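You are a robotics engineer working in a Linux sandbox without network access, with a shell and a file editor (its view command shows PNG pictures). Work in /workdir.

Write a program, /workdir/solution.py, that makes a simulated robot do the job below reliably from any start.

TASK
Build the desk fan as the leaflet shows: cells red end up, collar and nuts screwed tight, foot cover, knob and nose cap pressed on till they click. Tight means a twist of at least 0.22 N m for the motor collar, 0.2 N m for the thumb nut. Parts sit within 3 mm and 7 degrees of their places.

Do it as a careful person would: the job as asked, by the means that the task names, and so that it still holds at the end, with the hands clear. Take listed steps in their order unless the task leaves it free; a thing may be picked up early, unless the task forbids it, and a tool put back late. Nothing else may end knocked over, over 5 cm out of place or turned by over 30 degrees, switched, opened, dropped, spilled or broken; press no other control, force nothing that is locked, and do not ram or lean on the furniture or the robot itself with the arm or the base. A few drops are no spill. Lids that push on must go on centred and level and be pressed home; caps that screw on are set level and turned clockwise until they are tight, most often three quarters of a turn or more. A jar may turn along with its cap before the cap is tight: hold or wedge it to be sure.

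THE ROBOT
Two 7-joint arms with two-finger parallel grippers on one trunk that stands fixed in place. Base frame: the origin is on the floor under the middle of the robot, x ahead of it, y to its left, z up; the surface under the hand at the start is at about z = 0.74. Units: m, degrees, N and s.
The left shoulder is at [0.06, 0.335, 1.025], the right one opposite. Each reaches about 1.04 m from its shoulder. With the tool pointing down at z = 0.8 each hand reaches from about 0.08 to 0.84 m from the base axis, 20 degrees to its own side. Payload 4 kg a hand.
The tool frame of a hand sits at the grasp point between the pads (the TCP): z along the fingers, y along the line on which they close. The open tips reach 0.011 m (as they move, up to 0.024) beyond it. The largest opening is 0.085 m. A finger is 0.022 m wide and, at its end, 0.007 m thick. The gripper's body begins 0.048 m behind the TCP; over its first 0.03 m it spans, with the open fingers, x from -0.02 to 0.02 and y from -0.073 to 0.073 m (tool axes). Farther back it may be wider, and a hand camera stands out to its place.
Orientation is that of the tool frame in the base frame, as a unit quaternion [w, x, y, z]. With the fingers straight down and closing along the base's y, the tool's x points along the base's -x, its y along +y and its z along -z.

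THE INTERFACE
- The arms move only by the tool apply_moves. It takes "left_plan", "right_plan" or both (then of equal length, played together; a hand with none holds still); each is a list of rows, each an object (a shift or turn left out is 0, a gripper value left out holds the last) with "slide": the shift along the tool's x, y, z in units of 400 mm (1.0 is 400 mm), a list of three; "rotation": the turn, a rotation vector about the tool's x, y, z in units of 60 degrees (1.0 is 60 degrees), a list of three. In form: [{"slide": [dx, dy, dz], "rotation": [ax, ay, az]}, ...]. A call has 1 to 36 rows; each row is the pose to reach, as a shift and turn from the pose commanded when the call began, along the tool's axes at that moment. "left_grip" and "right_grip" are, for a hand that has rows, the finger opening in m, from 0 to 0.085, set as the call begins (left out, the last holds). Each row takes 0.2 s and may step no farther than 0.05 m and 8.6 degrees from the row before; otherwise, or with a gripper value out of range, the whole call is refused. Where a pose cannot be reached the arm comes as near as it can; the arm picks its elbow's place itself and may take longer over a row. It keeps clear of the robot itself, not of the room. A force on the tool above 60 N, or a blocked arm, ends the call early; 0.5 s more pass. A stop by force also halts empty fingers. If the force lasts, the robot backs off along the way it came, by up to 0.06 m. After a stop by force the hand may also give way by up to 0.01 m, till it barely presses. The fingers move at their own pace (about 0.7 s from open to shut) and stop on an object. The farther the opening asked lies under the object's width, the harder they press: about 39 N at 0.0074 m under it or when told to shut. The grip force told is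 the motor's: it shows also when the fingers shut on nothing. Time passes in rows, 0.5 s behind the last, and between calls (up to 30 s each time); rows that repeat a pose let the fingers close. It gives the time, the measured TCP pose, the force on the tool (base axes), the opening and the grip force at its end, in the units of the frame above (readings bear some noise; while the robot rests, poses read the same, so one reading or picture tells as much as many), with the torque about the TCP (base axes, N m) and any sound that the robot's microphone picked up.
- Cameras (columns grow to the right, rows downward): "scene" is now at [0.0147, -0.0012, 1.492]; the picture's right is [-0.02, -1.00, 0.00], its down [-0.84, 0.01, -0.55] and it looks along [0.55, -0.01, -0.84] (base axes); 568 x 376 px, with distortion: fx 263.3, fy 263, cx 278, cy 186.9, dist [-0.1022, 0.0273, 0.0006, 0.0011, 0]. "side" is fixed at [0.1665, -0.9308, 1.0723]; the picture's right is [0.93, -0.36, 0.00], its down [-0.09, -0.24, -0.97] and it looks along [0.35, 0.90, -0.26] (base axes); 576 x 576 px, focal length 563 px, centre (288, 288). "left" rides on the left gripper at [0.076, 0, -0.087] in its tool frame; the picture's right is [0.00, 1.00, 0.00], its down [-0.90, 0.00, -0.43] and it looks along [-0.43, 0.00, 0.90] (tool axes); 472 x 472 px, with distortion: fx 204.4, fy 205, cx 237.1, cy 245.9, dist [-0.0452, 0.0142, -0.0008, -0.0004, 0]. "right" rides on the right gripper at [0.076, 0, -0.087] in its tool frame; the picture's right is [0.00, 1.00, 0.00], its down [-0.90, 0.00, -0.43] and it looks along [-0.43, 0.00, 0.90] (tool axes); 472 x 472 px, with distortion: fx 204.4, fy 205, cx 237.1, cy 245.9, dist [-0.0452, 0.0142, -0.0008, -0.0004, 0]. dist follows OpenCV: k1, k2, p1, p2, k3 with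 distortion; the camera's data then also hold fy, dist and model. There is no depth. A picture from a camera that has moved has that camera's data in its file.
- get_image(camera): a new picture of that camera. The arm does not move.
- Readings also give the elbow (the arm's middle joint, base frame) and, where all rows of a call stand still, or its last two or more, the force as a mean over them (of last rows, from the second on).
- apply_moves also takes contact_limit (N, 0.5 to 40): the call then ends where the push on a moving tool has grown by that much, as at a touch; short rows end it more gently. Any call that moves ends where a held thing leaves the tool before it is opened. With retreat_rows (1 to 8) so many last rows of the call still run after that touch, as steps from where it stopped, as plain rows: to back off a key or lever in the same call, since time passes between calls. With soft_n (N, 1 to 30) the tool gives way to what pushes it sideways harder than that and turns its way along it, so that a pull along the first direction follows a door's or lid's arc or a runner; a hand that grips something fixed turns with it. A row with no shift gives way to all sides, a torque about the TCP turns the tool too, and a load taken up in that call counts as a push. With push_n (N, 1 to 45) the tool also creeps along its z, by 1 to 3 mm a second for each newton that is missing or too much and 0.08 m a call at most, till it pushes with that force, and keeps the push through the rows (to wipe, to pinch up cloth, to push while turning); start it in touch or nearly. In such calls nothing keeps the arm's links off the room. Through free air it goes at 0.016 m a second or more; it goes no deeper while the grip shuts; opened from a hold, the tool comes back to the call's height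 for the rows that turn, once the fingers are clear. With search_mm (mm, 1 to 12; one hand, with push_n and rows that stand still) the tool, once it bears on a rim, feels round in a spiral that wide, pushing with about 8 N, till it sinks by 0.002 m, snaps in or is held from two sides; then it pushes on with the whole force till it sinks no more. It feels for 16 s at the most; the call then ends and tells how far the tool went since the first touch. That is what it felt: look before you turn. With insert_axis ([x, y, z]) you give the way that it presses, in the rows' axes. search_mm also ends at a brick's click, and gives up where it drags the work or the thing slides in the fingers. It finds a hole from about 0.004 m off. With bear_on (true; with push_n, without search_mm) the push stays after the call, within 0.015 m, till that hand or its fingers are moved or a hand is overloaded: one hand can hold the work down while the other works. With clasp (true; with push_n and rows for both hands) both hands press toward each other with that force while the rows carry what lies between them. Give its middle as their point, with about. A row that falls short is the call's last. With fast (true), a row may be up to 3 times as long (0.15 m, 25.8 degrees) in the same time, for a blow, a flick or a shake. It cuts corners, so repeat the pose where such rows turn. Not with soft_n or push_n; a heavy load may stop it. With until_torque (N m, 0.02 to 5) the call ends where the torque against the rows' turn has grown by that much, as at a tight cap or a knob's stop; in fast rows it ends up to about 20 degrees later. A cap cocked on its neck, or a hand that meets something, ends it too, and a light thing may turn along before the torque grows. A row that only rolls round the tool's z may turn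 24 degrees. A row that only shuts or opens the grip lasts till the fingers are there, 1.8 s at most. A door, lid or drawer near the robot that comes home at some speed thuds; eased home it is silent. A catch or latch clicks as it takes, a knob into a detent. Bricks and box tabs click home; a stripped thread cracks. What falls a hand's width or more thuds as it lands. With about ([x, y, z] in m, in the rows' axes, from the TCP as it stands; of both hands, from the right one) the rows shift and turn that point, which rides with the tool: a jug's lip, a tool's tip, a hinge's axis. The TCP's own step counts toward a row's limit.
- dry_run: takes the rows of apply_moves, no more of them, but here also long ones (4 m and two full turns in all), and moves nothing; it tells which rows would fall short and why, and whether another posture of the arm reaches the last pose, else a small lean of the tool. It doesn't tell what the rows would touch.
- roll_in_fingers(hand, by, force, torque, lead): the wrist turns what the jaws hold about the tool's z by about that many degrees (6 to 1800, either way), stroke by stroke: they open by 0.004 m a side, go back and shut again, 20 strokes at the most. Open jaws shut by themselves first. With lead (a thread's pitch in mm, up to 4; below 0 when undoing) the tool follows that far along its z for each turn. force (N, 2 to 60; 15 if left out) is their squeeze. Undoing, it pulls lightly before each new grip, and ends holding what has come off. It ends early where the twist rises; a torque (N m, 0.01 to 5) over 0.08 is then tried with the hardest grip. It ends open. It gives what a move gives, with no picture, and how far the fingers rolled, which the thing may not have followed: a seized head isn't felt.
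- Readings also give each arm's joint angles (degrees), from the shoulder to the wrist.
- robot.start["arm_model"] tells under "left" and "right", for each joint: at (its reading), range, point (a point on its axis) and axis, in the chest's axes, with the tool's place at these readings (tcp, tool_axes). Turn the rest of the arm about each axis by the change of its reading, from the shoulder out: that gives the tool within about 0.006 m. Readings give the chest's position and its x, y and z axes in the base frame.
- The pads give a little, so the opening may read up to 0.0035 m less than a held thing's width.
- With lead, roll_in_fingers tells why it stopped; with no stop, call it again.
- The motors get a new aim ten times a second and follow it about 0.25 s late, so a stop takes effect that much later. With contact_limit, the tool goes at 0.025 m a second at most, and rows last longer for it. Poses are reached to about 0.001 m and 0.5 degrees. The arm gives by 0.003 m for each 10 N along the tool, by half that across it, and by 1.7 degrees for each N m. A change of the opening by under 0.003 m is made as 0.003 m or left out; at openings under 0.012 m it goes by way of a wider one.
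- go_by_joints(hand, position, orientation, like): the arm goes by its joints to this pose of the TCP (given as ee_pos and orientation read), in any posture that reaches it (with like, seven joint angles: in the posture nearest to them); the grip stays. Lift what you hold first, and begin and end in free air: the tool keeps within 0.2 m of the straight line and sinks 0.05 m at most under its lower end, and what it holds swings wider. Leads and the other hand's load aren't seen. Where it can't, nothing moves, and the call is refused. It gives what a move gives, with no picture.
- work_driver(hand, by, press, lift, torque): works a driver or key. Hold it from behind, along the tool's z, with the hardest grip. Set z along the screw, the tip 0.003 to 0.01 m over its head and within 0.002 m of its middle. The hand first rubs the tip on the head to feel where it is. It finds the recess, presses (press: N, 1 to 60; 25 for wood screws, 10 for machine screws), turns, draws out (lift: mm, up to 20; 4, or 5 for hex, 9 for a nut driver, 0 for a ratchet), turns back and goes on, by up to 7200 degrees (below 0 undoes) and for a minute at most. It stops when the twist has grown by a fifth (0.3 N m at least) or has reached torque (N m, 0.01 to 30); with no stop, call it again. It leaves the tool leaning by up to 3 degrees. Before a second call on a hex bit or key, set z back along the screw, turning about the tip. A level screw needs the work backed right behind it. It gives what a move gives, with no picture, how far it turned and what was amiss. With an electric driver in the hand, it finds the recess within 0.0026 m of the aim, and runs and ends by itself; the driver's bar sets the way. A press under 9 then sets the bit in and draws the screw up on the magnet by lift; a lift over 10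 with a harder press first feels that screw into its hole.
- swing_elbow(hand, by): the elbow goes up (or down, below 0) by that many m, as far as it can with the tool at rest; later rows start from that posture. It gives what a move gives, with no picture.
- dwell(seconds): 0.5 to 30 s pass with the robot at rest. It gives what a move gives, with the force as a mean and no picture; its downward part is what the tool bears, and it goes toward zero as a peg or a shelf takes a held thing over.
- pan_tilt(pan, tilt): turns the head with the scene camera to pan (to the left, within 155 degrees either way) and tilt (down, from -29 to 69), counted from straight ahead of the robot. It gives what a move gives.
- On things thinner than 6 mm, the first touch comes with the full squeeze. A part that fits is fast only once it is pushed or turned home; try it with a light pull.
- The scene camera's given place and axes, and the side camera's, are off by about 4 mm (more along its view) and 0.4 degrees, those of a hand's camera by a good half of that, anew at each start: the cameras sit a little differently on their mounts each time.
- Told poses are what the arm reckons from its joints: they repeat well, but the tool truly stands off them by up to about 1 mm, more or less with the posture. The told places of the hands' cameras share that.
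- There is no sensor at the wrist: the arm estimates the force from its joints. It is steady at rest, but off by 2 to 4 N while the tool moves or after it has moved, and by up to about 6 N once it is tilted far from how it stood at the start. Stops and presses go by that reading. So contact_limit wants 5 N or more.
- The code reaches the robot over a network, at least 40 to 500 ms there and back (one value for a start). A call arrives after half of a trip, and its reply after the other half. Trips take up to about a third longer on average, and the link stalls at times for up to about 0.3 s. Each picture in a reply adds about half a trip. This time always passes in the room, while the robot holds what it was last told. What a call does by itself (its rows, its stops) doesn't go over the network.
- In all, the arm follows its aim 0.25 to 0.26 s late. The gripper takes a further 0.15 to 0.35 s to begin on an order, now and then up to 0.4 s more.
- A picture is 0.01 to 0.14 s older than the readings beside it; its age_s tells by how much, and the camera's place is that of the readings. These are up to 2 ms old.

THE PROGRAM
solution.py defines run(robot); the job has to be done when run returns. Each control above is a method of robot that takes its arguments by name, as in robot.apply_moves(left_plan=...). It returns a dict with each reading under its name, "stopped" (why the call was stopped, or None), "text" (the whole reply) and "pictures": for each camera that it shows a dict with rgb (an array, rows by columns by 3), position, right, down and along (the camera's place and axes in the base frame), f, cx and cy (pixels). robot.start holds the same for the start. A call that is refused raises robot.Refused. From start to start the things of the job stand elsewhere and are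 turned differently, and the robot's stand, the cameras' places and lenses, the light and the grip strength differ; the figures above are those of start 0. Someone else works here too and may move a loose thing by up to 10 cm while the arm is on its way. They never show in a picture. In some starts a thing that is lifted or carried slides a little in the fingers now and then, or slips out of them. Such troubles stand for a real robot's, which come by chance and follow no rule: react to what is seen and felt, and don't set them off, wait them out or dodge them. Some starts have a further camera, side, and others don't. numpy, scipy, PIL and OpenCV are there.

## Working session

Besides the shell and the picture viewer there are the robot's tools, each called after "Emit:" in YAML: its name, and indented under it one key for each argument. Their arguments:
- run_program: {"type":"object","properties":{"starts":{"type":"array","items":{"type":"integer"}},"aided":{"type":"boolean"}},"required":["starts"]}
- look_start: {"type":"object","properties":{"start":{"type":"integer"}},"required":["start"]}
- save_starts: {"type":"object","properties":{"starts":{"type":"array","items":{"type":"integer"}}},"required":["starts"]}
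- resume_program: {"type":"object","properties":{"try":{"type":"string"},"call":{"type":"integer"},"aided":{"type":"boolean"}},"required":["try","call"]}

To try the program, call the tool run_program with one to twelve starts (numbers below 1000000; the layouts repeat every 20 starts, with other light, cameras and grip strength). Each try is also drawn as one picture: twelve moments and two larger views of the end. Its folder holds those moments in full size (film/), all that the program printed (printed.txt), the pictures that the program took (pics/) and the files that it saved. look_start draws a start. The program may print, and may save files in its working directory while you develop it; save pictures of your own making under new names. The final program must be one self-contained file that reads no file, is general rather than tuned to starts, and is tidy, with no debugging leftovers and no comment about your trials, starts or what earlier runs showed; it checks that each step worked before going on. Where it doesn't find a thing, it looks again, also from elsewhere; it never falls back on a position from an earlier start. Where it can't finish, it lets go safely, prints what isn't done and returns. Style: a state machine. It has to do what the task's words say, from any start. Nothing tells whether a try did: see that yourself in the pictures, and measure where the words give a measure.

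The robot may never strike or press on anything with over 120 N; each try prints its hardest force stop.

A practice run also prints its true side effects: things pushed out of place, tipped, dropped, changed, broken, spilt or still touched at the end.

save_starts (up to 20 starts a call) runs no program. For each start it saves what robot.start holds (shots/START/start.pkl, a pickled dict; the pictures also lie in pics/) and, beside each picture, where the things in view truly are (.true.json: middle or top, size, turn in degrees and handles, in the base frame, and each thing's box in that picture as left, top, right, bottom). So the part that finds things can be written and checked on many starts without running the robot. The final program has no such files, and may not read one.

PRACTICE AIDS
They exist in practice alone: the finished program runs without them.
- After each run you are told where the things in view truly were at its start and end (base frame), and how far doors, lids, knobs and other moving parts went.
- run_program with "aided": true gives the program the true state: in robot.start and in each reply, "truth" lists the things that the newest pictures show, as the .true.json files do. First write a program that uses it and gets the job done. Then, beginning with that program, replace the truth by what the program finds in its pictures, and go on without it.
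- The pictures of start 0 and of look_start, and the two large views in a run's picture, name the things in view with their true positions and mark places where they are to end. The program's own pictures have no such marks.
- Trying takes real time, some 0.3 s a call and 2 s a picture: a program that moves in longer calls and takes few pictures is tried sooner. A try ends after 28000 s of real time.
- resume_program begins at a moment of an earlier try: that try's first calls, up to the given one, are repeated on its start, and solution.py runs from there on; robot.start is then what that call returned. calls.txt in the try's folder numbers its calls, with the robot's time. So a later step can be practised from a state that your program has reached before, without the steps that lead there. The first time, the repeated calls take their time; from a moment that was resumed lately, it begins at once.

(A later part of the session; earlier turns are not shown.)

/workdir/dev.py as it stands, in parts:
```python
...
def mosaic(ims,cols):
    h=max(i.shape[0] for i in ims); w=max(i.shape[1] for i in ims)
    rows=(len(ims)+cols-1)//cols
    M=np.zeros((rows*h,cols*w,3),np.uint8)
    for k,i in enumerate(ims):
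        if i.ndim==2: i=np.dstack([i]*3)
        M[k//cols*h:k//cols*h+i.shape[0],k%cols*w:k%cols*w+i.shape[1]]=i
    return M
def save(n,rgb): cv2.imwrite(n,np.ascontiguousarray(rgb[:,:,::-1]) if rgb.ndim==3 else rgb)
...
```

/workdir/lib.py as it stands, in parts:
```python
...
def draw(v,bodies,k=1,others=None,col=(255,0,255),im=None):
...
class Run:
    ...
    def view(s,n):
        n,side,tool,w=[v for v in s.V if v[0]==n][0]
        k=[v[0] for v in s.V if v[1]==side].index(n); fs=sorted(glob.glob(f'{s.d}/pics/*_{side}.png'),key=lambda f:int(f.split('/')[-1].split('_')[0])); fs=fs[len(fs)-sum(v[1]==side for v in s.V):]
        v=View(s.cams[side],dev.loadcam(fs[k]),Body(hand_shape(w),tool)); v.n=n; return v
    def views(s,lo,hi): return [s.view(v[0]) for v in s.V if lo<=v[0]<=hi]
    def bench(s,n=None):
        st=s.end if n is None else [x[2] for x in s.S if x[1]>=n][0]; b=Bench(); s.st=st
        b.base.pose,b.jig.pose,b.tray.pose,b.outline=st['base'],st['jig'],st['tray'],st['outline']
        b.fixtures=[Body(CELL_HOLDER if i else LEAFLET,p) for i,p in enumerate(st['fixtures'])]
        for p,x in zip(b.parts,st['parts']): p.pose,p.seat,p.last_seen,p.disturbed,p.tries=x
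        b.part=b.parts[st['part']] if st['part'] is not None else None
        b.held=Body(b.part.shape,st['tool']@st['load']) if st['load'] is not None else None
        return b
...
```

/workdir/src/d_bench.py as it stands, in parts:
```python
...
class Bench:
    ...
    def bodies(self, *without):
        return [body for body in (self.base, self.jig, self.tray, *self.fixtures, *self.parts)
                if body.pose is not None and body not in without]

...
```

```bash
cd /workdir && grep -n "" runs/014_start0/log.txt | sed -n '/LOOK foot cover/,$p' | cut -d: -f2- | cut -c1-230 | grep -v "until_torque" | head -170; cat runs/014_start1/log.txt
```

```text
LOOK foot cover #174 t=378 r=457 
   locate foot cover [655.  343.6 758.8] t90.1 y-175 c0.92 e0.82 n439 h1.0 m0.87 TRUTH d=[ 0.1  0.8 -1.3] tilt 90 yaw -42.0 z [0.74, 0.78]
MAKE_PLAN foot cover #179 t=388 r=465 
   plan 2.6s left seat None cost 3.8 w69 tip [ 1.5 39.5 34.5] | lean 45 tw -65 op 83 fall 0.0 c 1.9 [655.  343.6 758.8] t90.1 y-175 | lean 45 tw -54 op 83 fall 0.0 c 1.9 [664.8 323.3 798. ] t90.0 y-75
PICK foot cover #179 t=388 r=467 
   still True [655.1 343.4 758.7] t90.1 y165 c0.92 e0.78 n254 h0 m0.72 TRUTH d=[ 0.2  0.6 -1.4] tilt 90 yaw -42.0 z [0.74, 0.78]
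      #182 7 {'contact_limit': 8} [593.8 351.3 771.1] w 0.0852 F [-0.4, -0.1, 2.4] T [0.24, 0.06, -0.22]  
   load [0.2 0.1 4.8] [-0.4  0.1  0.1] w 0.0692 [  0.77 254.  ] TRUTH d=[ 0.3  0.1 -1.4] tilt 90 yaw -42.0 z [0.74, 0.78]
CARRY foot cover #184 t=398 r=475 
   load [0.3 0.1 4.8] [-0.6  0.1  0.4] w 0.07 [  0.04 254.  ] TRUTH d=[  5.8 -24.6  -6.9] tilt 92 yaw 102.0 z [0.757, 0.881]
PUT_DOWN foot cover #187 t=404 r=482 
      #188 6 {'contact_limit': 6} [635.1 301.4 847.1] w 0.0696 F [-1.0, 1.5, 1.0] T [-0.16, -0.31, 0.22]  
LOOK foot cover #189 t=407 r=484 
   search foot cover 1.0s: [656.2 369.3 797.3] t90.3 y-76 c0.89 e0.69 n493 h1.0 m0.71 | [751.5 470.8 809. ] t180.0 y1 c0.85 e0.31 n249 h0 m0.26
   locate foot cover [656.2 369.3 797.3] t90.3 y-76 c0.89 e0.69 n493 h1.0 m0.70 TRUTH d=[-0.3  0.9 -0.9] tilt 90 yaw -166.0 z [0.74, 0.856]
LOOK foot cover #194 t=416 r=492 
   locate foot cover [656.8 369.3 797. ] t90.6 y-76 c0.89 e0.89 n263 h1.0 m0.90 TRUTH d=[ 0.3  0.9 -1.4] tilt 90 yaw -166.0 z [0.74, 0.856]
MAKE_PLAN foot cover #198 t=425 r=498 
   plan 0.1s left seat 0 cost 4.4 w40 tip [  0.  -10.6  51.2] | lean 54 tw 23 op 54 fall 0.0 c 2.4 [656.8 369.3 797. ] t90.6 y-76 | lean 37 tw 121 op 54 fall 0.0 c 2.0 [454.6 -90.6 757. ] t0.0 y-0
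PICK foot cover #198 t=425 r=499 
   still True [656.8 369.2 797. ] t90.6 y-76 c0.84 e0.26 n240 h0 m0.22 TRUTH d=[ 0.4  0.8 -1.4] tilt 90 yaw -166.0 z [0.74, 0.856]
      #201 18 {'contact_limit': 8} [590.2 351.6 798.9] w 0.0544 F [-0.8, 0.9, 2.9] T [-0.19, 0.12, -0.3]  
   load [ 4.7  0.3 11.6] [-0.4 -0.5 -0.6] w 0.04 [  0.71 235.  ] TRUTH d=[ 1.1 -0.3 -1.6] tilt 90 yaw -73.0 z [0.74, 0.856]
CARRY foot cover #203 t=436 r=506 
   load [ 6.4  1.1 10.9] [-0.4 -0.8 -0.7] w 0.04 [  0.69 223.  ] TRUTH d=[ 0.7 -0.7 -0.6] tilt 1 yaw -90.0 z [0.785, 0.855]
   base [560.  -89.9 739.3] 0.11 [   0.22 1008.  ]
INSERT foot cover #206 t=444 r=520 
      #208 7 {'contact_limit': 6} [454.2 -89.2 828.4] w 0.04 F [0.7, -0.3, 3.4] T [0.19, 0.0, -0.25]  row 7: the force on the tool changed by as much as was asked
PRESS foot cover #208 t=447 r=524 gap 2.5
      #209 18 {'contact_limit': 14} [455.  -89.2 827.2] w 0.04 F [-0.2, 0.2, 3.1] T [-0.04, -0.1, -0.16] snap row 15: the force on the tool changed by as much as was asked
RELEASE foot cover #209 t=451 r=533 gap 1.3
CHECK foot cover #210 t=452 r=535 
>> foot cover: in its place
   check [455.1 -89.2 756.6] t0.2 y0 c0.94 e0.84 n488 h1.0 m0.77 off [-0.   1.   0.3] TRUTH d=[ 0.  -0.1 -2.2] tilt 0 yaw -90.0 z [0.758, 0.827]
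LOOK speed knob #215 t=462 r=542 
   locate speed knob [ 539.3 -397.2  743.8] t0.0 y0 c0.88 e0.61 n98 h0 m0.53 TRUTH d=[-0.7 -0.2 -0.7] tilt 0 yaw -104.0 z [0.744, 0.758]
MAKE_PLAN speed knob #220 t=472 r=550 
   plan 0.3s right seat 0 cost 0.0 w22 tip [0. 0. 2.] | lean 0 tw 7 op 36 fall 0.0 c 0.0 [ 539.3 -397.2  743.8] t0.0 y-180 | lean 0 tw -2 op 36 fall 0.0 c 0.0 [455.  -90.1 827.3] t0.0 y-150
PICK speed knob #220 t=472 r=550 
   still True [ 539.2 -397.3  743.8] t0.0 y-180 c0.86 e0.52 n63 h0 m0.45 TRUTH d=[-0.8 -0.3 -0.7] tilt 0 yaw -104.0 z [0.744, 0.758]
      #223 5 {'contact_limit': 8} [ 540.1 -397.2  769.1] w 0.0364 F [1.0, -1.6, 1.1] T [0.1, 0.21, -0.11]  
   load [-1.3  0.4 18.5] [ 0.1  0.1 -0. ] w 0.0216 [ 0.42 54.  ] TRUTH d=[-1.1  0.3 -0.7] tilt 0 yaw -104.0 z [0.744, 0.758]
CARRY speed knob #225 t=478 r=556 
   load [-1.5  0.6 18.5] [ 0.1  0.  -0. ] w 0.0216 [ 0.38 52.  ] TRUTH d=[-0.5 -0.6 -1.3] tilt 0 yaw -74.0 z [0.852, 0.867]
   base [558.9 -90.  740.1] 0.17 [   0.73 1067.  ]
INSERT speed knob #228 t=484 r=565 
      #230 5 {'contact_limit': 6} [455.3 -88.6 854.3] w 0.0216 F [-1.0, -0.8, 0.4] T [0.02, -0.13, -0.05]  row 5: the force on the tool changed by as much as was asked
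PRESS speed knob #230 t=487 r=570 gap 0.7
      #231 18 {'contact_limit': 14} [455.6 -88.6 854.3] w 0.0216 F [-1.5, -0.8, 0.5] T [-0.03, -0.19, -0.01]  row 13: the force on the tool changed by as much as was asked
      #232 23 {'contact_limit': 24} [456.1 -88.6 852.9] w 0.0216 F [-4.6, -3.9, 22.3] T [-0.19, -0.12, 0.08] snap 
RELEASE speed knob #232 t=496 r=588 gap -0.7
CHECK speed knob #233 t=497 r=592 
>> speed knob: in its place
   check [453.9 -90.7 828.1] t0.7 y-150 c0.95 e0.68 n124 h0 m0.55 off [-0.1 -0.4 -0. ] TRUTH d=[-1.1 -0.3 -0.4] tilt 0 yaw -74.0 z [0.828, 0.842]
LOOK rotor #238 t=502 r=597 
   locate rotor [402.  106.2 738.9] t0.0 y0 c0.77 e0.70 n118 h0 m0.54 TRUTH d=[ 0.1  1.2 -0.6] tilt 0 yaw -71.0 z [0.74, 0.761]
MAKE_PLAN rotor #243 t=512 r=605 
   plan 0.3s left seat 0 cost 0.1 w28 tip [ 0.   0.  15.3] | lean 0 tw 4 op 42 fall 0.0 c 0.0 [402.  106.2 738.9] t0.0 y150 | lean 0 tw -4 op 42 fall 0.0 c 0.0 [558.9 -90.  776.1] t0.0 y135
PICK rotor #243 t=512 r=605 
   still True [402.  105.9 738.4] t0.1 y150 c0.74 e0.55 n59 h0 m0.41 TRUTH d=[ 0.   0.9 -1.1] tilt 0 yaw -71.0 z [0.74, 0.761]
      #246 4 {'contact_limit': 8} [402.5 105.7 777.4] w 0.042 F [-0.3, 0.2, 1.5] T [0.01, -0.14, 0.12]  
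   load [-0.8 -0.2 21.2] [ 0.2 -0.1 -0.1] w 0.0276 [ 0.63 58.  ] TRUTH d=[ 0.   0.2 -2.1] tilt 0 yaw -71.0 z [0.74, 0.761]
CARRY rotor #248 t=519 r=612 
   load [-1.1  0.1 21.2] [ 0.2 -0.1 -0.1] w 0.0272 [ 0.58 56.  ] TRUTH d=[ 0.   0.6 -1. ] tilt 0 yaw -86.0 z [0.82, 0.842]
   base [559.8 -89.3 739.7] 0.66 [  0.44 842.  ]
INSERT rotor #251 t=525 r=620 
      #253 10 {'contact_limit': 6} [561.2 -89.8 814.8] w 0.0272 F [-0.6, -0.6, 4.6] T [0.18, 0.02, -0.09]  
RELEASE rotor #253 t=529 r=626 gap -0.1
CHECK rotor #254 t=530 r=628 
>> rotor: in its place
   check [561.3 -88.5 775.7] t0.4 y136 c0.73 e0.69 n102 h0 m0.43 off [ 1.5  0.9 -0. ] TRUTH d=[-1.2  0.7 -0.8] tilt 0 yaw -86.0 z [0.777, 0.798]
LOOK nose cap #259 t=536 r=634 
   locate nose cap [ 550.3 -334.8  744.5] t0.0 y-0 c0.83 e0.85 n24 h0 m0.71 TRUTH d=[-0.7  0.2  1. ] tilt 0 yaw -93.0 z [0.744, 0.757]
MAKE_PLAN nose cap #264 t=546 r=642 
   plan 0.3s right seat 0 cost 0.0 w24 tip [0. 0. 1.] | lean 0 tw -0 op 38 fall 0.0 c 0.0 [ 550.3 -334.8  744.5] t0.0 y180 | lean 0 tw 4 op 38 fall 0.0 c 0.0 [559.8 -89.3 797.7] t0.0 y-149
PICK nose cap #264 t=546 r=643 
   still True [ 550.1 -334.9  744.7] t0.0 y-180 c0.87 e0.62 n25 h0 m0.54 TRUTH d=[-0.9  0.1  1.2] tilt 0 yaw -93.0 z [0.744, 0.757]
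      #267 5 {'contact_limit': 8} [ 550.2 -335.   769.2] w 0.038 F [0.2, -0.9, 1.1] T [0.16, -0.02, -0.1]  
   load [-0.9  0.4 20. ] [ 0.1 -0.3 -0.3] w 0.024 [ 0.45 26.  ] TRUTH d=[-1.  -0.4  0.2] tilt 0 yaw -93.0 z [0.744, 0.757]
CARRY nose cap #269 t=552 r=649 
   load [-1.1  0.7 20. ] [ 0.1 -0.4 -0.3] w 0.024 [ 0.69 21.  ] TRUTH d=[-0.5 -0.7  0.7] tilt 0 yaw -62.0 z [0.819, 0.832]
   base [559.5 -90.  740.5] 0.24 [  0.55 771.  ]
INSERT nose cap #272 t=557 r=655 
      #274 5 {'contact_limit': 6} [560.1 -89.1 824.8] w 0.024 F [-0.4, -0.5, 2.9] T [0.11, -0.17, -0.19]  row 5: the force on the tool changed by as much as was asked
PRESS nose cap #274 t=560 r=660 gap 1.3
      #275 18 {'contact_limit': 14} [560.1 -89.1 824.7] w 0.024 F [-0.1, -0.3, 3.3] T [0.09, -0.09, -0.2]  row 15: the force on the tool changed by as much as was asked
      #276 23 {'contact_limit': 24} [560.  -89.3 823.5] w 0.024 F [-6.2, -3.9, 22.5] T [0.07, 0.05, -0.21] snap 
RELEASE nose cap #276 t=569 r=685 gap -0.0
CHECK nose cap #277 t=571 r=688 
>> nose cap: in its place
   check [560.1 -89.8 799.2] t4.6 y-150 c0.87 e0.83 n48 h0 m0.62 off [0.1 0.2 0.7] TRUTH d=[-0.5  0.  -0. ] tilt 0 yaw -63.0 z [0.798, 0.811]
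LOOK drum #283 t=577 r=694 
   locate drum [642.8 149.7 738.7] t0.2 y5 c0.90 e0.75 n1270 h0 m0.67 TRUTH d=[ 0.7  0.7 -1.3] tilt 0 yaw -85.0 z [0.74, 0.796]
MAKE_PLAN drum #288 t=588 r=702 
   plan 0.4s left seat 0 cost 0.0 w5 tip [ 70.  -18.8  34. ] | lean 0 tw 1 op 19 fall 0.0 c 0.0 [642.8 149.7 738.7] t0.2 y95 | lean 0 tw 20 op 19 fall 0.0 c 0.0 [559.5 -90.  757.5] t0.0 y90
PICK drum #288 t=588 r=703 
   still True [642.8 149.6 738.7] t0.2 y95 c0.87 e0.58 n573 h0 m0.50 TRUTH d=[ 0.7  0.6 -1.3] tilt 0 yaw -85.0 z [0.74, 0.796]
      #291 7 {'contact_limit': 8} [655.5 221.1 796.9] w 0.0196 F [0.4, -0.8, 1.7] T [0.14, -0.07, 0.07]  
   load [-0.6 -0.6 12.3] [ 0.2 -0.   1.6] w 0.0044 [  0.64 381.  ] TRUTH d=[ 1.3 -0.5 -1.4] tilt 0 yaw -87.0 z [0.74, 0.796]
CARRY drum #293 t=595 r=710 
   load [-1.  -0.5 12. ] [ 0.4 -0.1  2.1] w 0.0044 [  0.67 386.  ] TRUTH d=[ 0.8  0.3 -1.8] tilt 1 yaw -91.0 z [0.851, 0.91]
   base [561.5 -89.1 739.8] 0.74 [  0.48 889.  ]
INSERT drum #296 t=600 r=718 
      #298 23 {'contact_limit': 6} [579.9 -19.5 815.3] w 0.0044 F [-0.5, -0.2, 3.4] T [0.42, -0.05, -0.04]  
RELEASE drum #298 t=607 r=729 gap 0.5
CHECK drum #299 t=609 r=733 
>> drum: in its place
   check [561.5 -88.3 756.6] t0.4 y91 c0.87 e0.78 n1186 h0 m0.57 off [-0.   1.  -0.2] TRUTH d=[ 0.5 -0.1 -1.2] tilt 0 yaw -90.0 z [0.758, 0.814]
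LOOK front guard #304 t=615 r=739 
   locate front guard [422.4 286.6 738.1] t0.2 y87 c0.99 e0.67 n1173 h0 m0.65 TRUTH d=[ 0.4  1.6 -1.9] tilt 0 yaw -93.0 z [0.74, 0.754]
MAKE_PLAN front guard #308 t=621 r=743 
   plan 0.1s left seat 0 cost 0.2 w36 tip [0.  0.  5.3] | lean 0 tw 5 op 50 fall 0.0 c 0.0 [422.4 286.6 738.1] t0.2 y177 | lean 0 tw 41 op 50 fall 0.0 c 0.1 [561.5 -89.1 812.8] t0.0 y-179
PICK front guard #308 t=621 r=743 
   still True [422.2 286.3 738.4] t0.2 y177 c0.97 e0.44 n516 h0 m0.42 TRUTH d=[ 0.2  1.4 -1.6] tilt 0 yaw -93.0 z [0.74, 0.754]
      #311 4 {'contact_limit': 8} [421.9 286.1 767.1] w 0.0504 F [0.0, 0.9, 1.9] T [-0.22, -0.15, 0.03]  
   load [-0.1 -0.3 20. ] [-0.  -0.1 -0.4] w 0.036 [  0.74 452.  ] TRUTH d=[-0.1  0.3 -1.7] tilt 0 yaw -93.0 z [0.74, 0.754]
CARRY front guard #313 t=627 r=749 
   load [ 0.1 -0.1 20.1] [ 0.1 -0.  -0.5] w 0.036 [  0.69 450.  ] TRUTH d=[-0.2  0.4 -1.5] tilt 0 yaw -90.0 z [0.852, 0.866]
   base [561.4 -88.9 739.6] 0.93 [  0.45 837.  ]
INSERT front guard #316 t=634 r=757 
      #318 9 {'contact_limit': 6} [560.5 -89.  841.5] w 0.036 F [0.1, -1.5, 0.6] T [0.28, 0.01, 0.05]  row 9: the force on the tool changed by as much as was asked
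RELEASE front guard #318 t=638 r=763 gap -0.2
CHECK front guard #319 t=639 r=764 
>> front guard: in its place
   check [561.1 -88.1 812.6] t0.3 y-179 c0.98 e0.78 n1228 h0 m0.65 off [-0.3  0.7 -0. ] TRUTH d=[ 0.4  0.1 -1.4] tilt 0 yaw -90.0 z [0.814, 0.828]
LOOK bush #324 t=646 r=769 
   locate bush [ 480.6 -319.8  744.3] t0.0 y0 c0.82 e0.61 n123 h0 m0.50 TRUTH d=[-0.4  0.2 -0.1] tilt 0 yaw -95.0 z [0.744, 0.752]
MAKE_PLAN bush #329 t=656 r=776 
   plan 0.3s right seat 0 cost 0.0 w16 tip [0. 0. 1.] | lean 0 tw -2 op 30 fall 0.0 c 0.0 [ 480.6 -319.8  744.3] t0.0 y-180 | lean 0 tw -4 op 30 fall 0.2 c 0.0 [500.7 -30.2 815.6] t0.0 y-149
PICK bush #329 t=656 r=776 
   still True [ 480.6 -319.9  744.2] t0.0 y-180 c0.76 e0.67 n66 h0 m0.51 TRUTH d=[-0.4  0.1 -0.2] tilt 0 yaw -95.0 z [0.744, 0.752]
      #332 4 {'contact_limit': 8} [ 480.6 -319.7  769. ] w 0.0304 F [-1.1, -0.5, 2.8] T [-0.05, -0.46, -0.01]  
   load [ 0.4  0.2 21. ] [ 0.3  0.  -0. ] w 0.016 [ 0.38 64.  ] TRUTH d=[ 0.  -0.  -0.2] tilt 0 yaw -95.0 z [0.744, 0.752]
CARRY bush #334 t=662 r=782 
   load [ 0.   0.4 21. ] [ 0.3  0.  -0. ] w 0.016 [ 0.37 58.  ] TRUTH d=[-0.8 -0.4 -0.1] tilt 0 yaw -64.0 z [0.851, 0.859]
   base [560.4 -89.3 740.1] 0.46 [   0.53 1332.  ]
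INSERT bush #337 t=668 r=790 
      #339 8 {'contact_limit': 6} [500.9 -29.2 842.1] w 0.016 F [-0.1, -0.7, 1.7] T [-0.05, -0.12, -0.21]  
RELEASE bush #339 t=672 r=798 gap 1.0
CHECK bush #340 t=673 r=801 
>> bush: in its place
   check [500.5 -29.7 817.9] t2.7 y-150 c0.74 e0.69 n113 h0 m0.43 off [0.2 0.4 1.8] TRUTH d=[-0.8 -1.1 -1.3] tilt 0 yaw -64.0 z [0.817, 0.825]
LOOK bush #345 t=679 r=805 
   locate bush [ 487.2 -256.8  744.1] t0.0 y0 c0.83 e0.63 n124 h0 m0.53 TRUTH d=[-0.8  0.2 -0.3] tilt 0 yaw -96.0 z [0.744, 0.752]
MAKE_PLAN bush #350 t=684 r=809 
   plan 0.3s right seat 1 cost 0.2 w16 tip [0.  0.  2.5] | lean 0 tw 5 op 30 fall 0.0 c 0.0 [ 487.2 -256.8  744.1] t0.0 y-165 | lean 0 tw 2 op 30 fall 0.0 c 0.0 [619.6 -29.2 816.1] t0.0 y-150
PICK bush #350 t=684 r=809 
   still True [ 487.2 -256.8  744.1] t0.0 y-165 c0.75 e0.64 n66 h0 m0.48 TRUTH d=[-0.8  0.2 -0.3] tilt 0 yaw -96.0 z [0.744, 0.752]
      #353 3 {'contact_limit': 8} [ 487.8 -256.7  770.8] w 0.03 F [0.0, 0.0, -0.4] T [0.0, -0.06, -0.03]  
   load [-1.3 -0.1 22.7] [ 0.2 -0.4  0.2] w 0.014 [ 0.37 47.  ] TRUTH d=[-0.4  0.  -0.3] tilt 0 yaw -104.0 z [0.744, 0.752]
CARRY bush #355 t=690 r=814 
   load [-1.5  0.1 22.7] [ 0.2 -0.4  0.2] w 0.014 [ 0.47 47.  ] TRUTH d=[-1.1  0.1 -0.6] tilt 0 yaw -89.0 z [0.85, 0.858]
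   base [560.4 -89.5 740.4] 0.0 [  0.52 588.  ]
INSERT bush #358 t=696 r=821 
      #360 8 {'contact_limit': 6} [620.9 -29.  843.7] w 0.014 F [-0.1, 0.2, 5.1] T [-0.36, 0.39, 0.03]  
RELEASE bush #360 t=700 r=831 gap 0.6
CHECK bush #361 t=701 r=839 
>> bush: in its place
   check [620.3 -29.5 817.5] t4.7 y-150 c0.73 e0.66 n113 h0 m0.41 off [-0.   0.2  1.1] TRUTH d=[-0.9  0.2 -1. ] tilt 0 yaw -89.0 z [0.817, 0.825]
LOOK bush #366 t=708 r=843 
   locate bush [ 470.3 -386.6  743.9] t0.0 y0 c0.82 e0.66 n125 h0 m0.54 TRUTH d=[-0.7  0.4 -0.5] tilt 0 yaw -99.0 z [0.744, 0.752]
MAKE_PLAN bush #370 t=713 r=847 
   plan 0.3s right seat 2 cost 0.2 w16 tip [0.  0.  2.5] | lean 0 tw 7 op 30 fall 0.0 c 0.0 [ 470.3 -386.6  743.9] t0.0 y-180 | lean 0 tw -3 op 30 fall 0.0 c 0.0 [ 620.1 -149.2  816.4] t0.0 y-165
PICK bush #370 t=713 r=848 
   still True [ 470.3 -386.7  744. ] t0.1 y-180 c0.74 e0.53 n66 h0 m0.39 TRUTH d=[-0.7  0.3 -0.4] tilt 0 yaw -99.0 z [0.744, 0.752]
      #373 3 {'contact_limit': 8} [ 470.9 -387.3  770.5] w 0.0304 F [-1.4, -0.9, 0.2] T [0.27, -0.25, 0.08]  
   load [-0.7 -0.1 22.6] [-0.1 -0.4 -0.1] w 0.0156 [ 0.42 61.  ] TRUTH d=[-0.8 -0.2 -0.5] tilt 0 yaw -99.0 z [0.744, 0.752]
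CARRY bush #375 t=719 r=852 
   load [-1.  -0.1 22.6] [-0.1 -0.4 -0.1] w 0.0156 [ 0.39 61.  ] TRUTH d=[-0.4  0.2 -0.7] tilt 0 yaw -84.0 z [0.851, 0.859]
   base [560.6 -89.5 740.8] 0.35 [   0.52 1064.  ]
SURVEY  #0 t=0 r=0 
   base [609.7 -90.6 739.6] 0.07 [   0.8 3624. ] [ 1.5 -0.4 -2.5] [-0.15  0.12 -0.27] [-0.04 -0.    4.91]
   base [610.2 -91.3 739. ] 0.22 [   0.36 3585.  ] [ 4.4  0.7 -0.4] [-0.38 -1.04 -0.17] [ 0.01 -0.05  4.85]
>> Giving up: the base is not to be made out in the jig
>> Not done: motor, motor collar, speed switch, cell, cell, foot cover, speed knob, rotor, nose cap, drum, front guard, bush, bush, bush, bush, thumb nut, thumb nut, thumb nut, thumb nut
>> real 53s
```

View /workdir/runs/014_start0/film.png

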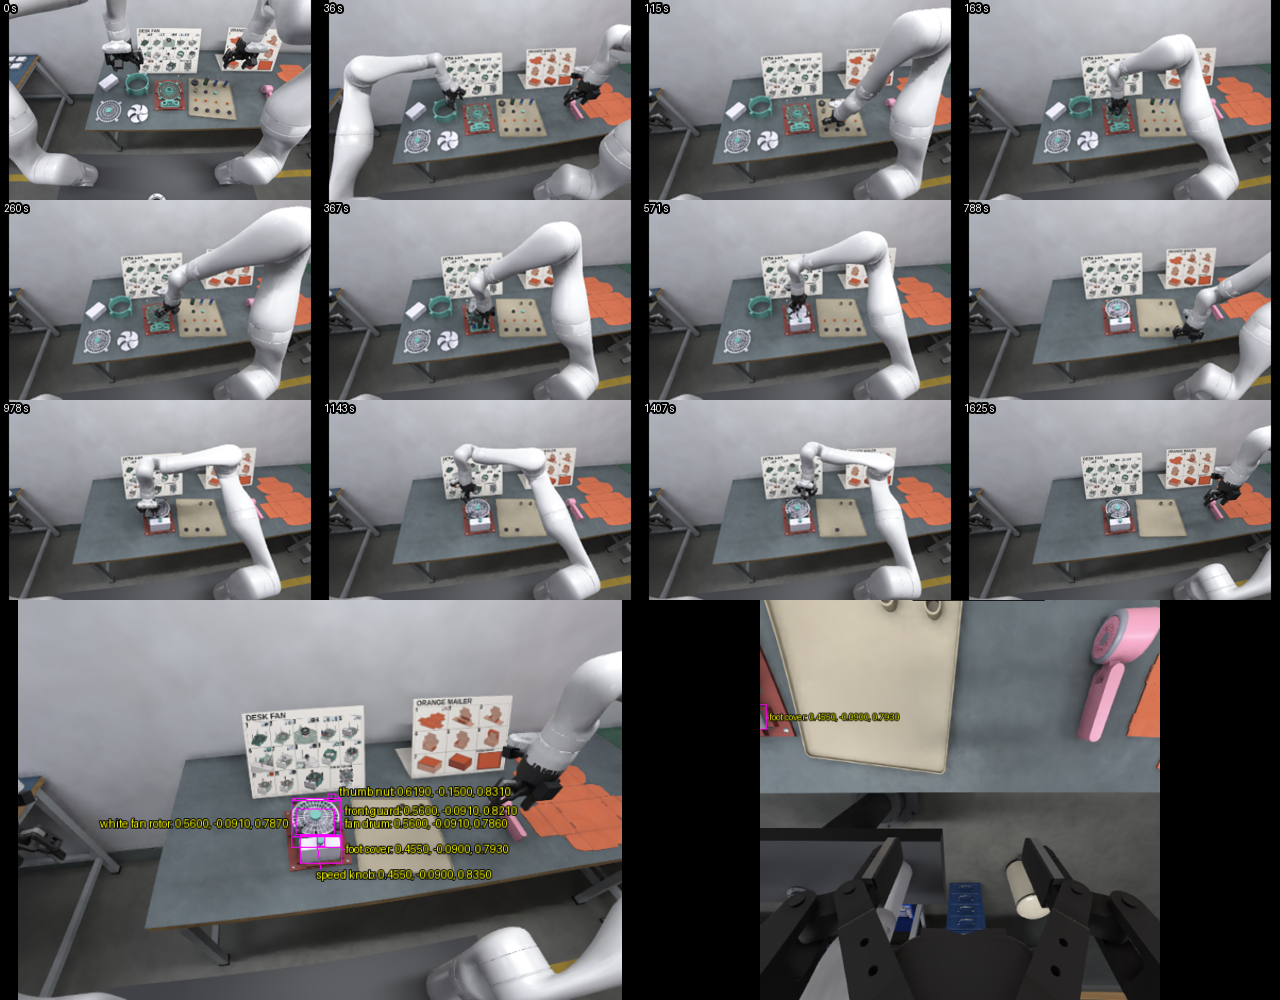

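```bash
cd /workdir && sed -n '/LOOK thumb nut/,$p' runs/014_start0/log.txt | cut -c1-200 | awk '/LOOK/{n++} n==1 || !/until_torque/ || /row/' | grep -v "still\|MAKE_PLAN\|PICK\|CARRY" | head -120; ls -la --time-style=full-iso runs/014_start0 runs/014_start1 | cut -c24-
```

```text
LOOK thumb nut #410 t=784 r=1136 
   locate thumb nut [ 391.3 -448.   744.3] t0.1 y0 c0.85 e0.51 n157 h0 m0.43 TRUTH d=[ -29.7 -201.     0.3] tilt 0 yaw -93.0 z [0.744, 0.757]
   plan 0.4s right seat 0 cost 0.1 w25 tip [0.  0.  4.2] | lean 0 tw 4 op 39 fall 0.0 c 0.0 [ 391.3 -448.   744.3] t0.1 y165 | lean 0 tw -5 op 39 fall 0.0 c 0.0 [500.6 -30.6 825.5] t0.0 y-150
      #417 4 {'contact_limit': 8} [ 390.9 -447.4  772.2] w 0.0392 F [0.2, -0.3, -1.7] T [-0.1, -0.13, -0.1]  
   load [ 0.7  0.7 20. ] [ 0.1 -0.3  0.2] w 0.0244 [ 0.39 75.  ] TRUTH d=[ -29.6 -201.3    0.5] tilt 0 yaw -93.0 z [0.744, 0.757]
   load [ 0.6  0.8 20. ] [ 0.1 -0.3  0.2] w 0.0244 [ 0.36 73.  ] TRUTH d=[ 78.8 216.5 106.9] tilt 0 yaw -93.0 z [0.744, 0.757]
   base [560.  -91.2 740.8] -0.2 [   0.46 1447.  ]
INSERT thumb nut #422 t=803 r=1156 
      #424 6 {'contact_limit': 6} [499.7 -31.3 858.2] w 0.0244 F [-0.1, 1.3, 2.1] T [-0.17, -0.04, -0.03]  row 5: the force on the tool changed by as much as was asked
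SCREW thumb nut #424 t=806 r=1164 gap 5.5
      #425 17 {'until_torque': 0.5} [500.9 -30.1 857.8] w 0.0244 F [-1.5, 1.8, 0.9] T [-0.21, 0.13, 0.01]  
      #430 24 {'until_torque': 0.5} [499.7 -30.9 857. ] w 0.0232 F [-1.5, 0.8, 0.5] T [-0.12, -0.3, -0.05]  
      #431 14 {'until_torque': 0.5} [500.9 -30.2 856.7] w 0.0232 F [-2.7, -1.4, 1.2] T [-0.01, -0.03, -0.19]  
      #436 24 {'until_torque': 0.5} [499.7 -30.8 856.7] w 0.024 F [-0.2, 0.1, 1.5] T [-0.06, -0.27, -0.04]  
      #437 14 {'until_torque': 0.5} [501.  -30.1 856.4] w 0.024 F [-1.8, -0.1, -0.9] T [-0.08, -0.27, 0.04]  
      #442 24 {'until_torque': 0.5} [500.  -30.7 855.6] w 0.0248 F [3.5, 0.3, 0.5] T [0.05, 0.09, -0.04]  
      #443 14 {'until_torque': 0.5} [500.1 -30.2 855.5] w 0.0248 F [-0.5, 1.5, 1.1] T [-0.35, 0.1, 0.07]  
      #448 24 {'until_torque': 0.5} [500.  -30.7 855.5] w 0.0248 F [1.5, 0.2, 5.6] T [-0.05, -0.38, -0.09]  
      #449 14 {'until_torque': 0.5} [499.5 -30.7 855.1] w 0.0248 F [-2.5, -1.9, 5.2] T [0.07, -0.18, -0.08]  
      #454 24 {'until_torque': 0.5} [499.5 -30.8 854.6] w 0.0244 F [-1.6, -0.9, 3.7] T [0.0, -0.3, -0.04]  
      #455 14 {'until_torque': 0.5} [499.6 -30.2 854.3] w 0.0244 F [-2.6, 1.2, 4.1] T [-0.2, -0.4, -0.13]  
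      #460 24 {'until_torque': 0.5} [499.6 -30.8 853.4] w 0.0232 F [3.4, 2.9, 1.6] T [-0.58, -0.18, -0.03]  
      #461 14 {'until_torque': 0.5} [500.7 -30.  853.2] w 0.0232 F [-4.5, -1.0, 2.0] T [0.09, -0.55, -0.05]  
      #466 24 {'until_torque': 0.5} [499.4 -30.9 852.5] w 0.024 F [2.7, 0.9, -0.2] T [-0.12, -0.03, -0.09]  
      #467 14 {'until_torque': 0.5} [500.3 -29.7 852.1] w 0.0232 F [-2.0, 1.1, -0.2] T [-0.23, -0.13, -0.01]  
      #472 24 {'until_torque': 0.5} [499.  -30.4 851.9] w 0.0244 F [0.1, -1.0, 1.6] T [-0.19, -0.15, -0.06]  
      #473 14 {'until_torque': 0.5} [500.3 -30.4 851.6] w 0.0248 F [-1.4, 1.1, 2.5] T [-0.05, -0.22, 0.14]  
      #478 24 {'until_torque': 0.5} [500.  -30.4 851.3] w 0.0232 F [-3.1, 0.5, 2.2] T [-0.1, -0.36, -0.36]  row 4: the torque grew by the amount asked
      #479 2 {} [500.3 -30.3 851.4] w 0.0232 F [-2.2, 0.0, 3.1] T [-0.2, -0.34, 0.29]  
      #480 2 {} [500.2 -30.2 851.4] w 0.0232 F [-2.1, 0.1, 2.2] T [-0.06, -0.39, 0.48]  
      #481 2 {} [500.2 -30.2 851.3] w 0.0236 F [-2.0, -0.2, 1.3] T [-0.32, -0.28, 0.32]  
      #482 2 {} [500.1 -30.2 851.3] w 0.0236 F [-1.7, -0.4, 1.4] T [-0.18, -0.33, 0.43]  
      #483 2 {} [500.1 -30.1 851.3] w 0.0236 F [-0.8, -0.6, 1.3] T [-0.1, -0.1, 0.4]  
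RELEASE thumb nut #483 t=985 r=1754 gap -1.4
CHECK thumb nut #484 t=986 r=1759 
>> thumb nut: in its place
   check [499.7 -31.  825.5] t0.5 y-30 c0.73 e0.50 n169 h0 m0.31 off [-0.8  0.2  0.7] TRUTH d=[ 79.5 215.7  80.8] tilt 0 yaw -93.0 z [0.744, 0.757]
LOOK thumb nut #489 t=994 r=1765 
   locate thumb nut [ 402.8 -377.4  744.6] t0.0 y0 c0.87 e0.55 n159 h0 m0.48 TRUTH d=[ -18.2 -130.4    0.6] tilt 0 yaw -93.0 z [0.744, 0.757]
   plan 0.4s right seat 1 cost 0.0 w25 tip [0. 0. 3.] | lean 0 tw 7 op 39 fall 0.0 c 0.0 [ 402.8 -377.4  744.6] t0.0 y-180 | lean 0 tw 1 op 39 fall 0.0 c 0.0 [619.9 -31.7 824.8] t0.0 y-150
      #496 4 {'contact_limit': 8} [ 402.9 -377.1  771.6] w 0.0392 F [-1.3, -1.6, 2.2] T [0.15, -0.27, 0.04]  
   load [ 0.1  0.4 19. ] [ 0.3  0.  -0.3] w 0.0244 [ 0.32 77.  ] TRUTH d=[ -17.9 -130.6    0.7] tilt 0 yaw -93.0 z [0.744, 0.757]
   load [-0.4  0.4 19. ] [ 0.3  0.1 -0.3] w 0.0244 [ 0.45 78.  ] TRUTH d=[196.9 215.5 109.3] tilt 0 yaw -93.0 z [0.744, 0.757]
   base [559.7 -90.9 741.1] -0.51 [  0.46 660.  ]
INSERT thumb nut #501 t=1013 r=1786 
      #503 6 {'contact_limit': 6} [620.3 -31.  857.3] w 0.0244 F [-1.7, 1.5, 0.8] T [-0.24, -0.15, -0.06]  row 6: the force on the tool changed by as much as was asked
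SCREW thumb nut #503 t=1016 r=1794 gap 5.2
      #552 14 {'until_torque': 0.5} [619.9 -31.1 849.3] w 0.0232 F [-4.5, 2.8, -0.5] T [-0.47, -0.27, -0.5]  row 14: the torque grew by the amount asked
      #553 2 {} [620.4 -31.7 849.4] w 0.0232 F [-2.5, 1.1, 0.1] T [-0.24, -0.15, 0.13]  
      #554 2 {} [620.4 -31.7 849.4] w 0.0232 F [-1.6, 0.7, 0.4] T [-0.25, -0.29, 0.32]  
      #555 2 {} [620.3 -31.7 849.3] w 0.0232 F [-1.0, 0.3, -0.7] T [-0.28, -0.01, 0.25]  
      #556 2 {} [620.2 -31.7 849.3] w 0.0232 F [-1.3, 0.1, -1.2] T [-0.31, -0.04, 0.27]  
      #557 2 {} [620.3 -31.8 849.3] w 0.0236 F [-0.7, 0.2, -1.0] T [-0.36, -0.13, 0.34]  
      #563 14 {'until_torque': 0.5} [621.4 -31.8 848.9] w 0.0236 F [-0.6, 0.7, -0.1] T [0.07, -0.32, -0.01]  row 5: the torque grew by the amount asked
      #564 2 {} [620.5 -31.5 848.9] w 0.024 F [0.2, -0.5, 0.2] T [0.03, -0.27, 0.49]  
      #565 2 {} [620.1 -31.4 848.9] w 0.024 F [-0.2, -1.6, 0.0] T [0.17, -0.24, 0.43]  
      #566 2 {} [619.9 -31.6 848.8] w 0.0244 F [-0.8, -2.1, -0.1] T [0.29, -0.12, 0.35]  
      #567 2 {} [619.7 -31.6 848.7] w 0.0244 F [-0.7, -1.5, -0.4] T [0.3, -0.12, 0.41]  
      #568 2 {} [619.4 -31.4 848.7] w 0.0248 F [-0.5, -0.6, -0.1] T [0.12, 0.1, 0.31]  
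RELEASE thumb nut #568 t=1207 r=2432 gap -3.4
CHECK thumb nut #569 t=1208 r=2436 
>> thumb nut: in its place
   check [619.  -31.5 825.3] t1.2 y149 c0.75 e0.57 n161 h0 m0.37 off [-1.   0.2  0.3] TRUTH d=[198.9 215.2  81.1] tilt 0 yaw -93.0 z [0.744, 0.757]
LOOK thumb nut #574 t=1215 r=2441 
   locate thumb nut [ 420.  -247.5  744.5] t0.1 y0 c0.84 e0.59 n158 h0 m0.50 TRUTH d=[-1.  -0.5  0.5] tilt 0 yaw -93.0 z [0.744, 0.757]
   plan 0.4s right seat 2 cost 0.0 w25 tip [0. 0. 3.] | lean 0 tw 1 op 39 fall 0.0 c 0.0 [ 420.  -247.5  744.5] t0.1 y-165 | lean 0 tw -4 op 39 fall 0.0 c 0.0 [ 618.9 -151.2  825.1] t0.0 y-166
      #582 4 {'contact_limit': 8} [ 420.  -247.9  771.1] w 0.0388 F [-1.2, -0.5, 1.8] T [0.05, -0.06, -0.07]  
   load [ 0.7  0.6 18.9] [ 0.1 -0.1 -0.2] w 0.0232 [ 0.32 72.  ] TRUTH d=[-1.  -0.4 -0.6] tilt 0 yaw -97.0 z [0.744, 0.757]
   load [-0.6  0.8 18.9] [ 0.1 -0.1 -0.2] w 0.0232 [ 0.35 71.  ] TRUTH d=[-1.3 -0.9 -1.7] tilt 0 yaw -97.0 z [0.851, 0.864]
   base [559.2 -91.5 741. ] -0.05 [   0.45 1121.  ]
INSERT thumb nut #587 t=1232 r=2458 
      #589 6 {'contact_limit': 6} [ 619.3 -150.4  862.7] w 0.0232 F [-0.4, 0.5, 0.2] T [-0.03, 0.02, 0.02]  row 4: the force on the tool changed by as much as was asked
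SCREW thumb nut #589 t=1235 r=2465 gap 10.9
      #643 24 {'until_torque': 0.5} [ 618.  -150.4  855.8] w 0.0232 F [-2.3, -0.1, -0.1] T [0.19, -0.23, -0.27]  row 17: the torque grew by the amount asked
      #644 2 {} [ 617.4 -151.2  855.6] w 0.0232 F [-1.6, -2.4, -0.7] T [0.33, -0.18, 0.31]  
      #645 2 {} [ 617.3 -151.2  855.6] w 0.0232 F [-2.2, -1.1, -0.3] T [0.05, -0.35, 0.45]  
      #646 2 {} [ 617.3 -151.2  855.6] w 0.0232 F [-1.9, -0.8, 0.1] T [0.07, -0.19, 0.36]  
      #647 2 {} [ 617.3 -151.1  855.6] w 0.0232 F [-5.6, -1.1, 0.0] T [0.1, -0.33, 0.48]  
      #648 2 {} [ 617.3 -151.   855.5] w 0.0236 F [-4.2, -1.1, 0.2] T [0.11, -0.23, 0.56]  
RELEASE thumb nut #648 t=1419 r=3114 gap 3.7
CHECK thumb nut #649 t=1421 r=3118 
>> thumb nut: in its place
   check [ 618.3 -150.6  825.3] t0.5 y-150 c0.75 e0.56 n164 h0 m0.36 off [-0.5  0.6  0.3] TRUTH d=[-0.2 -1.2 -0. ] tilt 0 yaw 101.0 z [0.825, 0.838]
LOOK thumb nut #655 t=1427 r=3123 
   locate thumb nut [ 408.3 -312.8  744.6] t0.1 y0 c0.85 e0.54 n157 h0 m0.46 TRUTH d=[-210.7 -162.8  -80.4] tilt 0 yaw 101.0 z [0.825, 0.838]
   plan 0.4s right seat 3 cost 0.1 w25 tip [0.  0.  4.2] | lean 0 tw -4 op 39 fall 0.0 c 0.0 [ 408.3 -312.8  744.6] t0.1 y-180 | lean 0 tw 7 op 39 fall 0.0 c 0.0 [ 499.4 -151.1  825. ] t0.0 y-150
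      #662 4 {'contact_limit': 8} [ 408.2 -313.1  772.5] w 0.0396 F [-1.4, 0.9, 2.1] T [-0.38, -0.06, 0.05]  
   load [ 0.4  0.4 20.1] [ 0.1 -0.2 -0.2] w 0.0248 [ 0.39 83.  ] TRUTH d=[-210.4 -163.5  -80.4] tilt 0 yaw 101.0 z [0.825, 0.838]
   load [ 0.5  0.7 20.2] [ 0.1 -0.1 -0.2] w 0.0248 [ 0.39 76.  ] TRUTH d=[-118.9   -2.    27.7] tilt 0 yaw 101.0 z [0.825, 0.838]
   base [559.3 -91.3 740.7] -0.37 [   0.5 1266. ]
INSERT thumb nut #667 t=1443 r=3138 
      #669 6 {'contact_limit': 6} [ 498.9 -149.7  858.3] w 0.0248 F [-1.5, 0.3, 0.9] T [0.02, -0.03, -0.06]  row 5: the force on the tool changed by as much as was asked
SCREW thumb nut #669 t=1446 r=3144 gap 5.4
      #718 14 {'until_torque': 0.5} [ 499.6 -148.5  852.1] w 0.0232 F [-1.2, -1.3, -1.0] T [0.2, -0.28, -0.08]  row 11: the torque grew by the amount asked
      #719 2 {} [ 499.3 -148.1  852. ] w 0.0232 F [-2.7, -1.5, 2.1] T [0.18, -0.29, 0.45]  
      #720 2 {} [ 499.4 -148.1  852. ] w 0.0232 F [-1.0, -1.3, 0.0] T [0.07, -0.03, 0.23]  
      #721 2 {} [ 499.5 -148.1  852. ] w 0.0232 F [-1.0, -0.3, -0.9] T [-0.03, -0.31, 0.29]  
      #722 2 {} [ 499.5 -148.1  852. ] w 0.0232 F [-3.5, -1.3, -0.2] T [-0.01, -0.45, 0.48]  
      #723 2 {} [ 499.6 -148.1  852. ] w 0.0236 F [-2.1, -0.7, 0.7] T [0.02, -0.37, 0.38]  
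RELEASE thumb nut #723 t=1611 r=3690 gap -0.9
CHECK thumb nut #724 t=1612 r=3694 
>> thumb nut: in its place
   check [ 499.5 -149.7  824.5] t0.6 y90 c0.78 e0.48 n163 h0 m0.32 off [ 0.3  0.8 -0.3] TRUTH d=[-119.8   -0.6   -0.3] tilt 0 yaw 101.0 z [0.825, 0.838]
>> The fan is built.
>> real 3701s


nt    4096 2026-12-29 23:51:38.790811592 +0000 .
nt    4096 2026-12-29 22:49:29.610675294 +0000 ..
nt   17295 1970-01-01 00:00:00.000000000 +0000 calls.txt
nt    4096 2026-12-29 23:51:38.746811591 +0000 film
nt 1298222 1970-01-01 00:00:00.000000000 +0000 film.png
nt   43905 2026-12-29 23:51:11.552108684 +0000 log.txt
nt   12288 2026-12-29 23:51:09.191610375 +0000 pics
nt      29 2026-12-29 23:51:11.552108684 +0000 printed.txt
nt   86601 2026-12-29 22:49:29.617100837 +0000 solution.py
nt  177648 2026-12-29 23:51:11.552108684 +0000 states.pkl



nt    4096 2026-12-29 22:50:29.618677487 +0000 .
nt    4096 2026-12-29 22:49:29.610675294 +0000 ..
nt     623 1970-01-01 00:00:00.000000000 +0000 calls.txt
nt    4096 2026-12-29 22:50:29.610677487 +0000 film
nt 1402373 1970-01-01 00:00:00.000000000 +0000 film.png
nt     489 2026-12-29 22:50:23.310160967 +0000 log.txt
nt    4096 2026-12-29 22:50:19.970896976 +0000 pics
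nt     246 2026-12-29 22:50:23.310160967 +0000 printed.txt
nt   86601 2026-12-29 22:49:29.155299304 +0000 solution.py
nt    3780 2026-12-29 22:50:23.310160967 +0000 states.pkl
```

```bash
cd /workdir && cat > t5.py <<'E'
exec(open('lib.py').read())
r=Run('014_start0'); ims=[]
for n,k in ((184,184),(187,187)):
    b=r.bench(k); v=r.view(n); ims.append(draw(v,b.bodies()+[b.held]))
b=r.bench(194)
for v in r.views(190,194)[:1]: ims.append(draw(v,b.bodies()))
r=Run('014_start1'); b=r.bench()
for v in r.views(20,40)[-4:][:3]: ims.append(draw(v,b.bodies()))
dev.save('v/a.png',dev.mosaic(ims,3))
E
python t5.py; sed -n '183,190p' runs/014_start0/calls.txt; grep -n "#18[4-9]" runs/014_start0/log.txt | cut -c1-200
```

```text
183 398.3 s apply_moves
184 398.4 s get_image
185 399.4 s apply_moves
186 403.8 s apply_moves
187 403.9 s get_image
188 405.7 s apply_moves
189 406.9 s apply_moves
190 407.9 s apply_moves
127:CARRY foot cover #184 t=398 r=475 
129:PUT_DOWN foot cover #187 t=404 r=482 
130:      #188 6 {'contact_limit': 6} [635.1 301.4 847.1] w 0.0696 F [-1.0, 1.5, 1.0] T [-0.16, -0.31, 0.22]  
131:LOOK foot cover #189 t=407 r=484 
```

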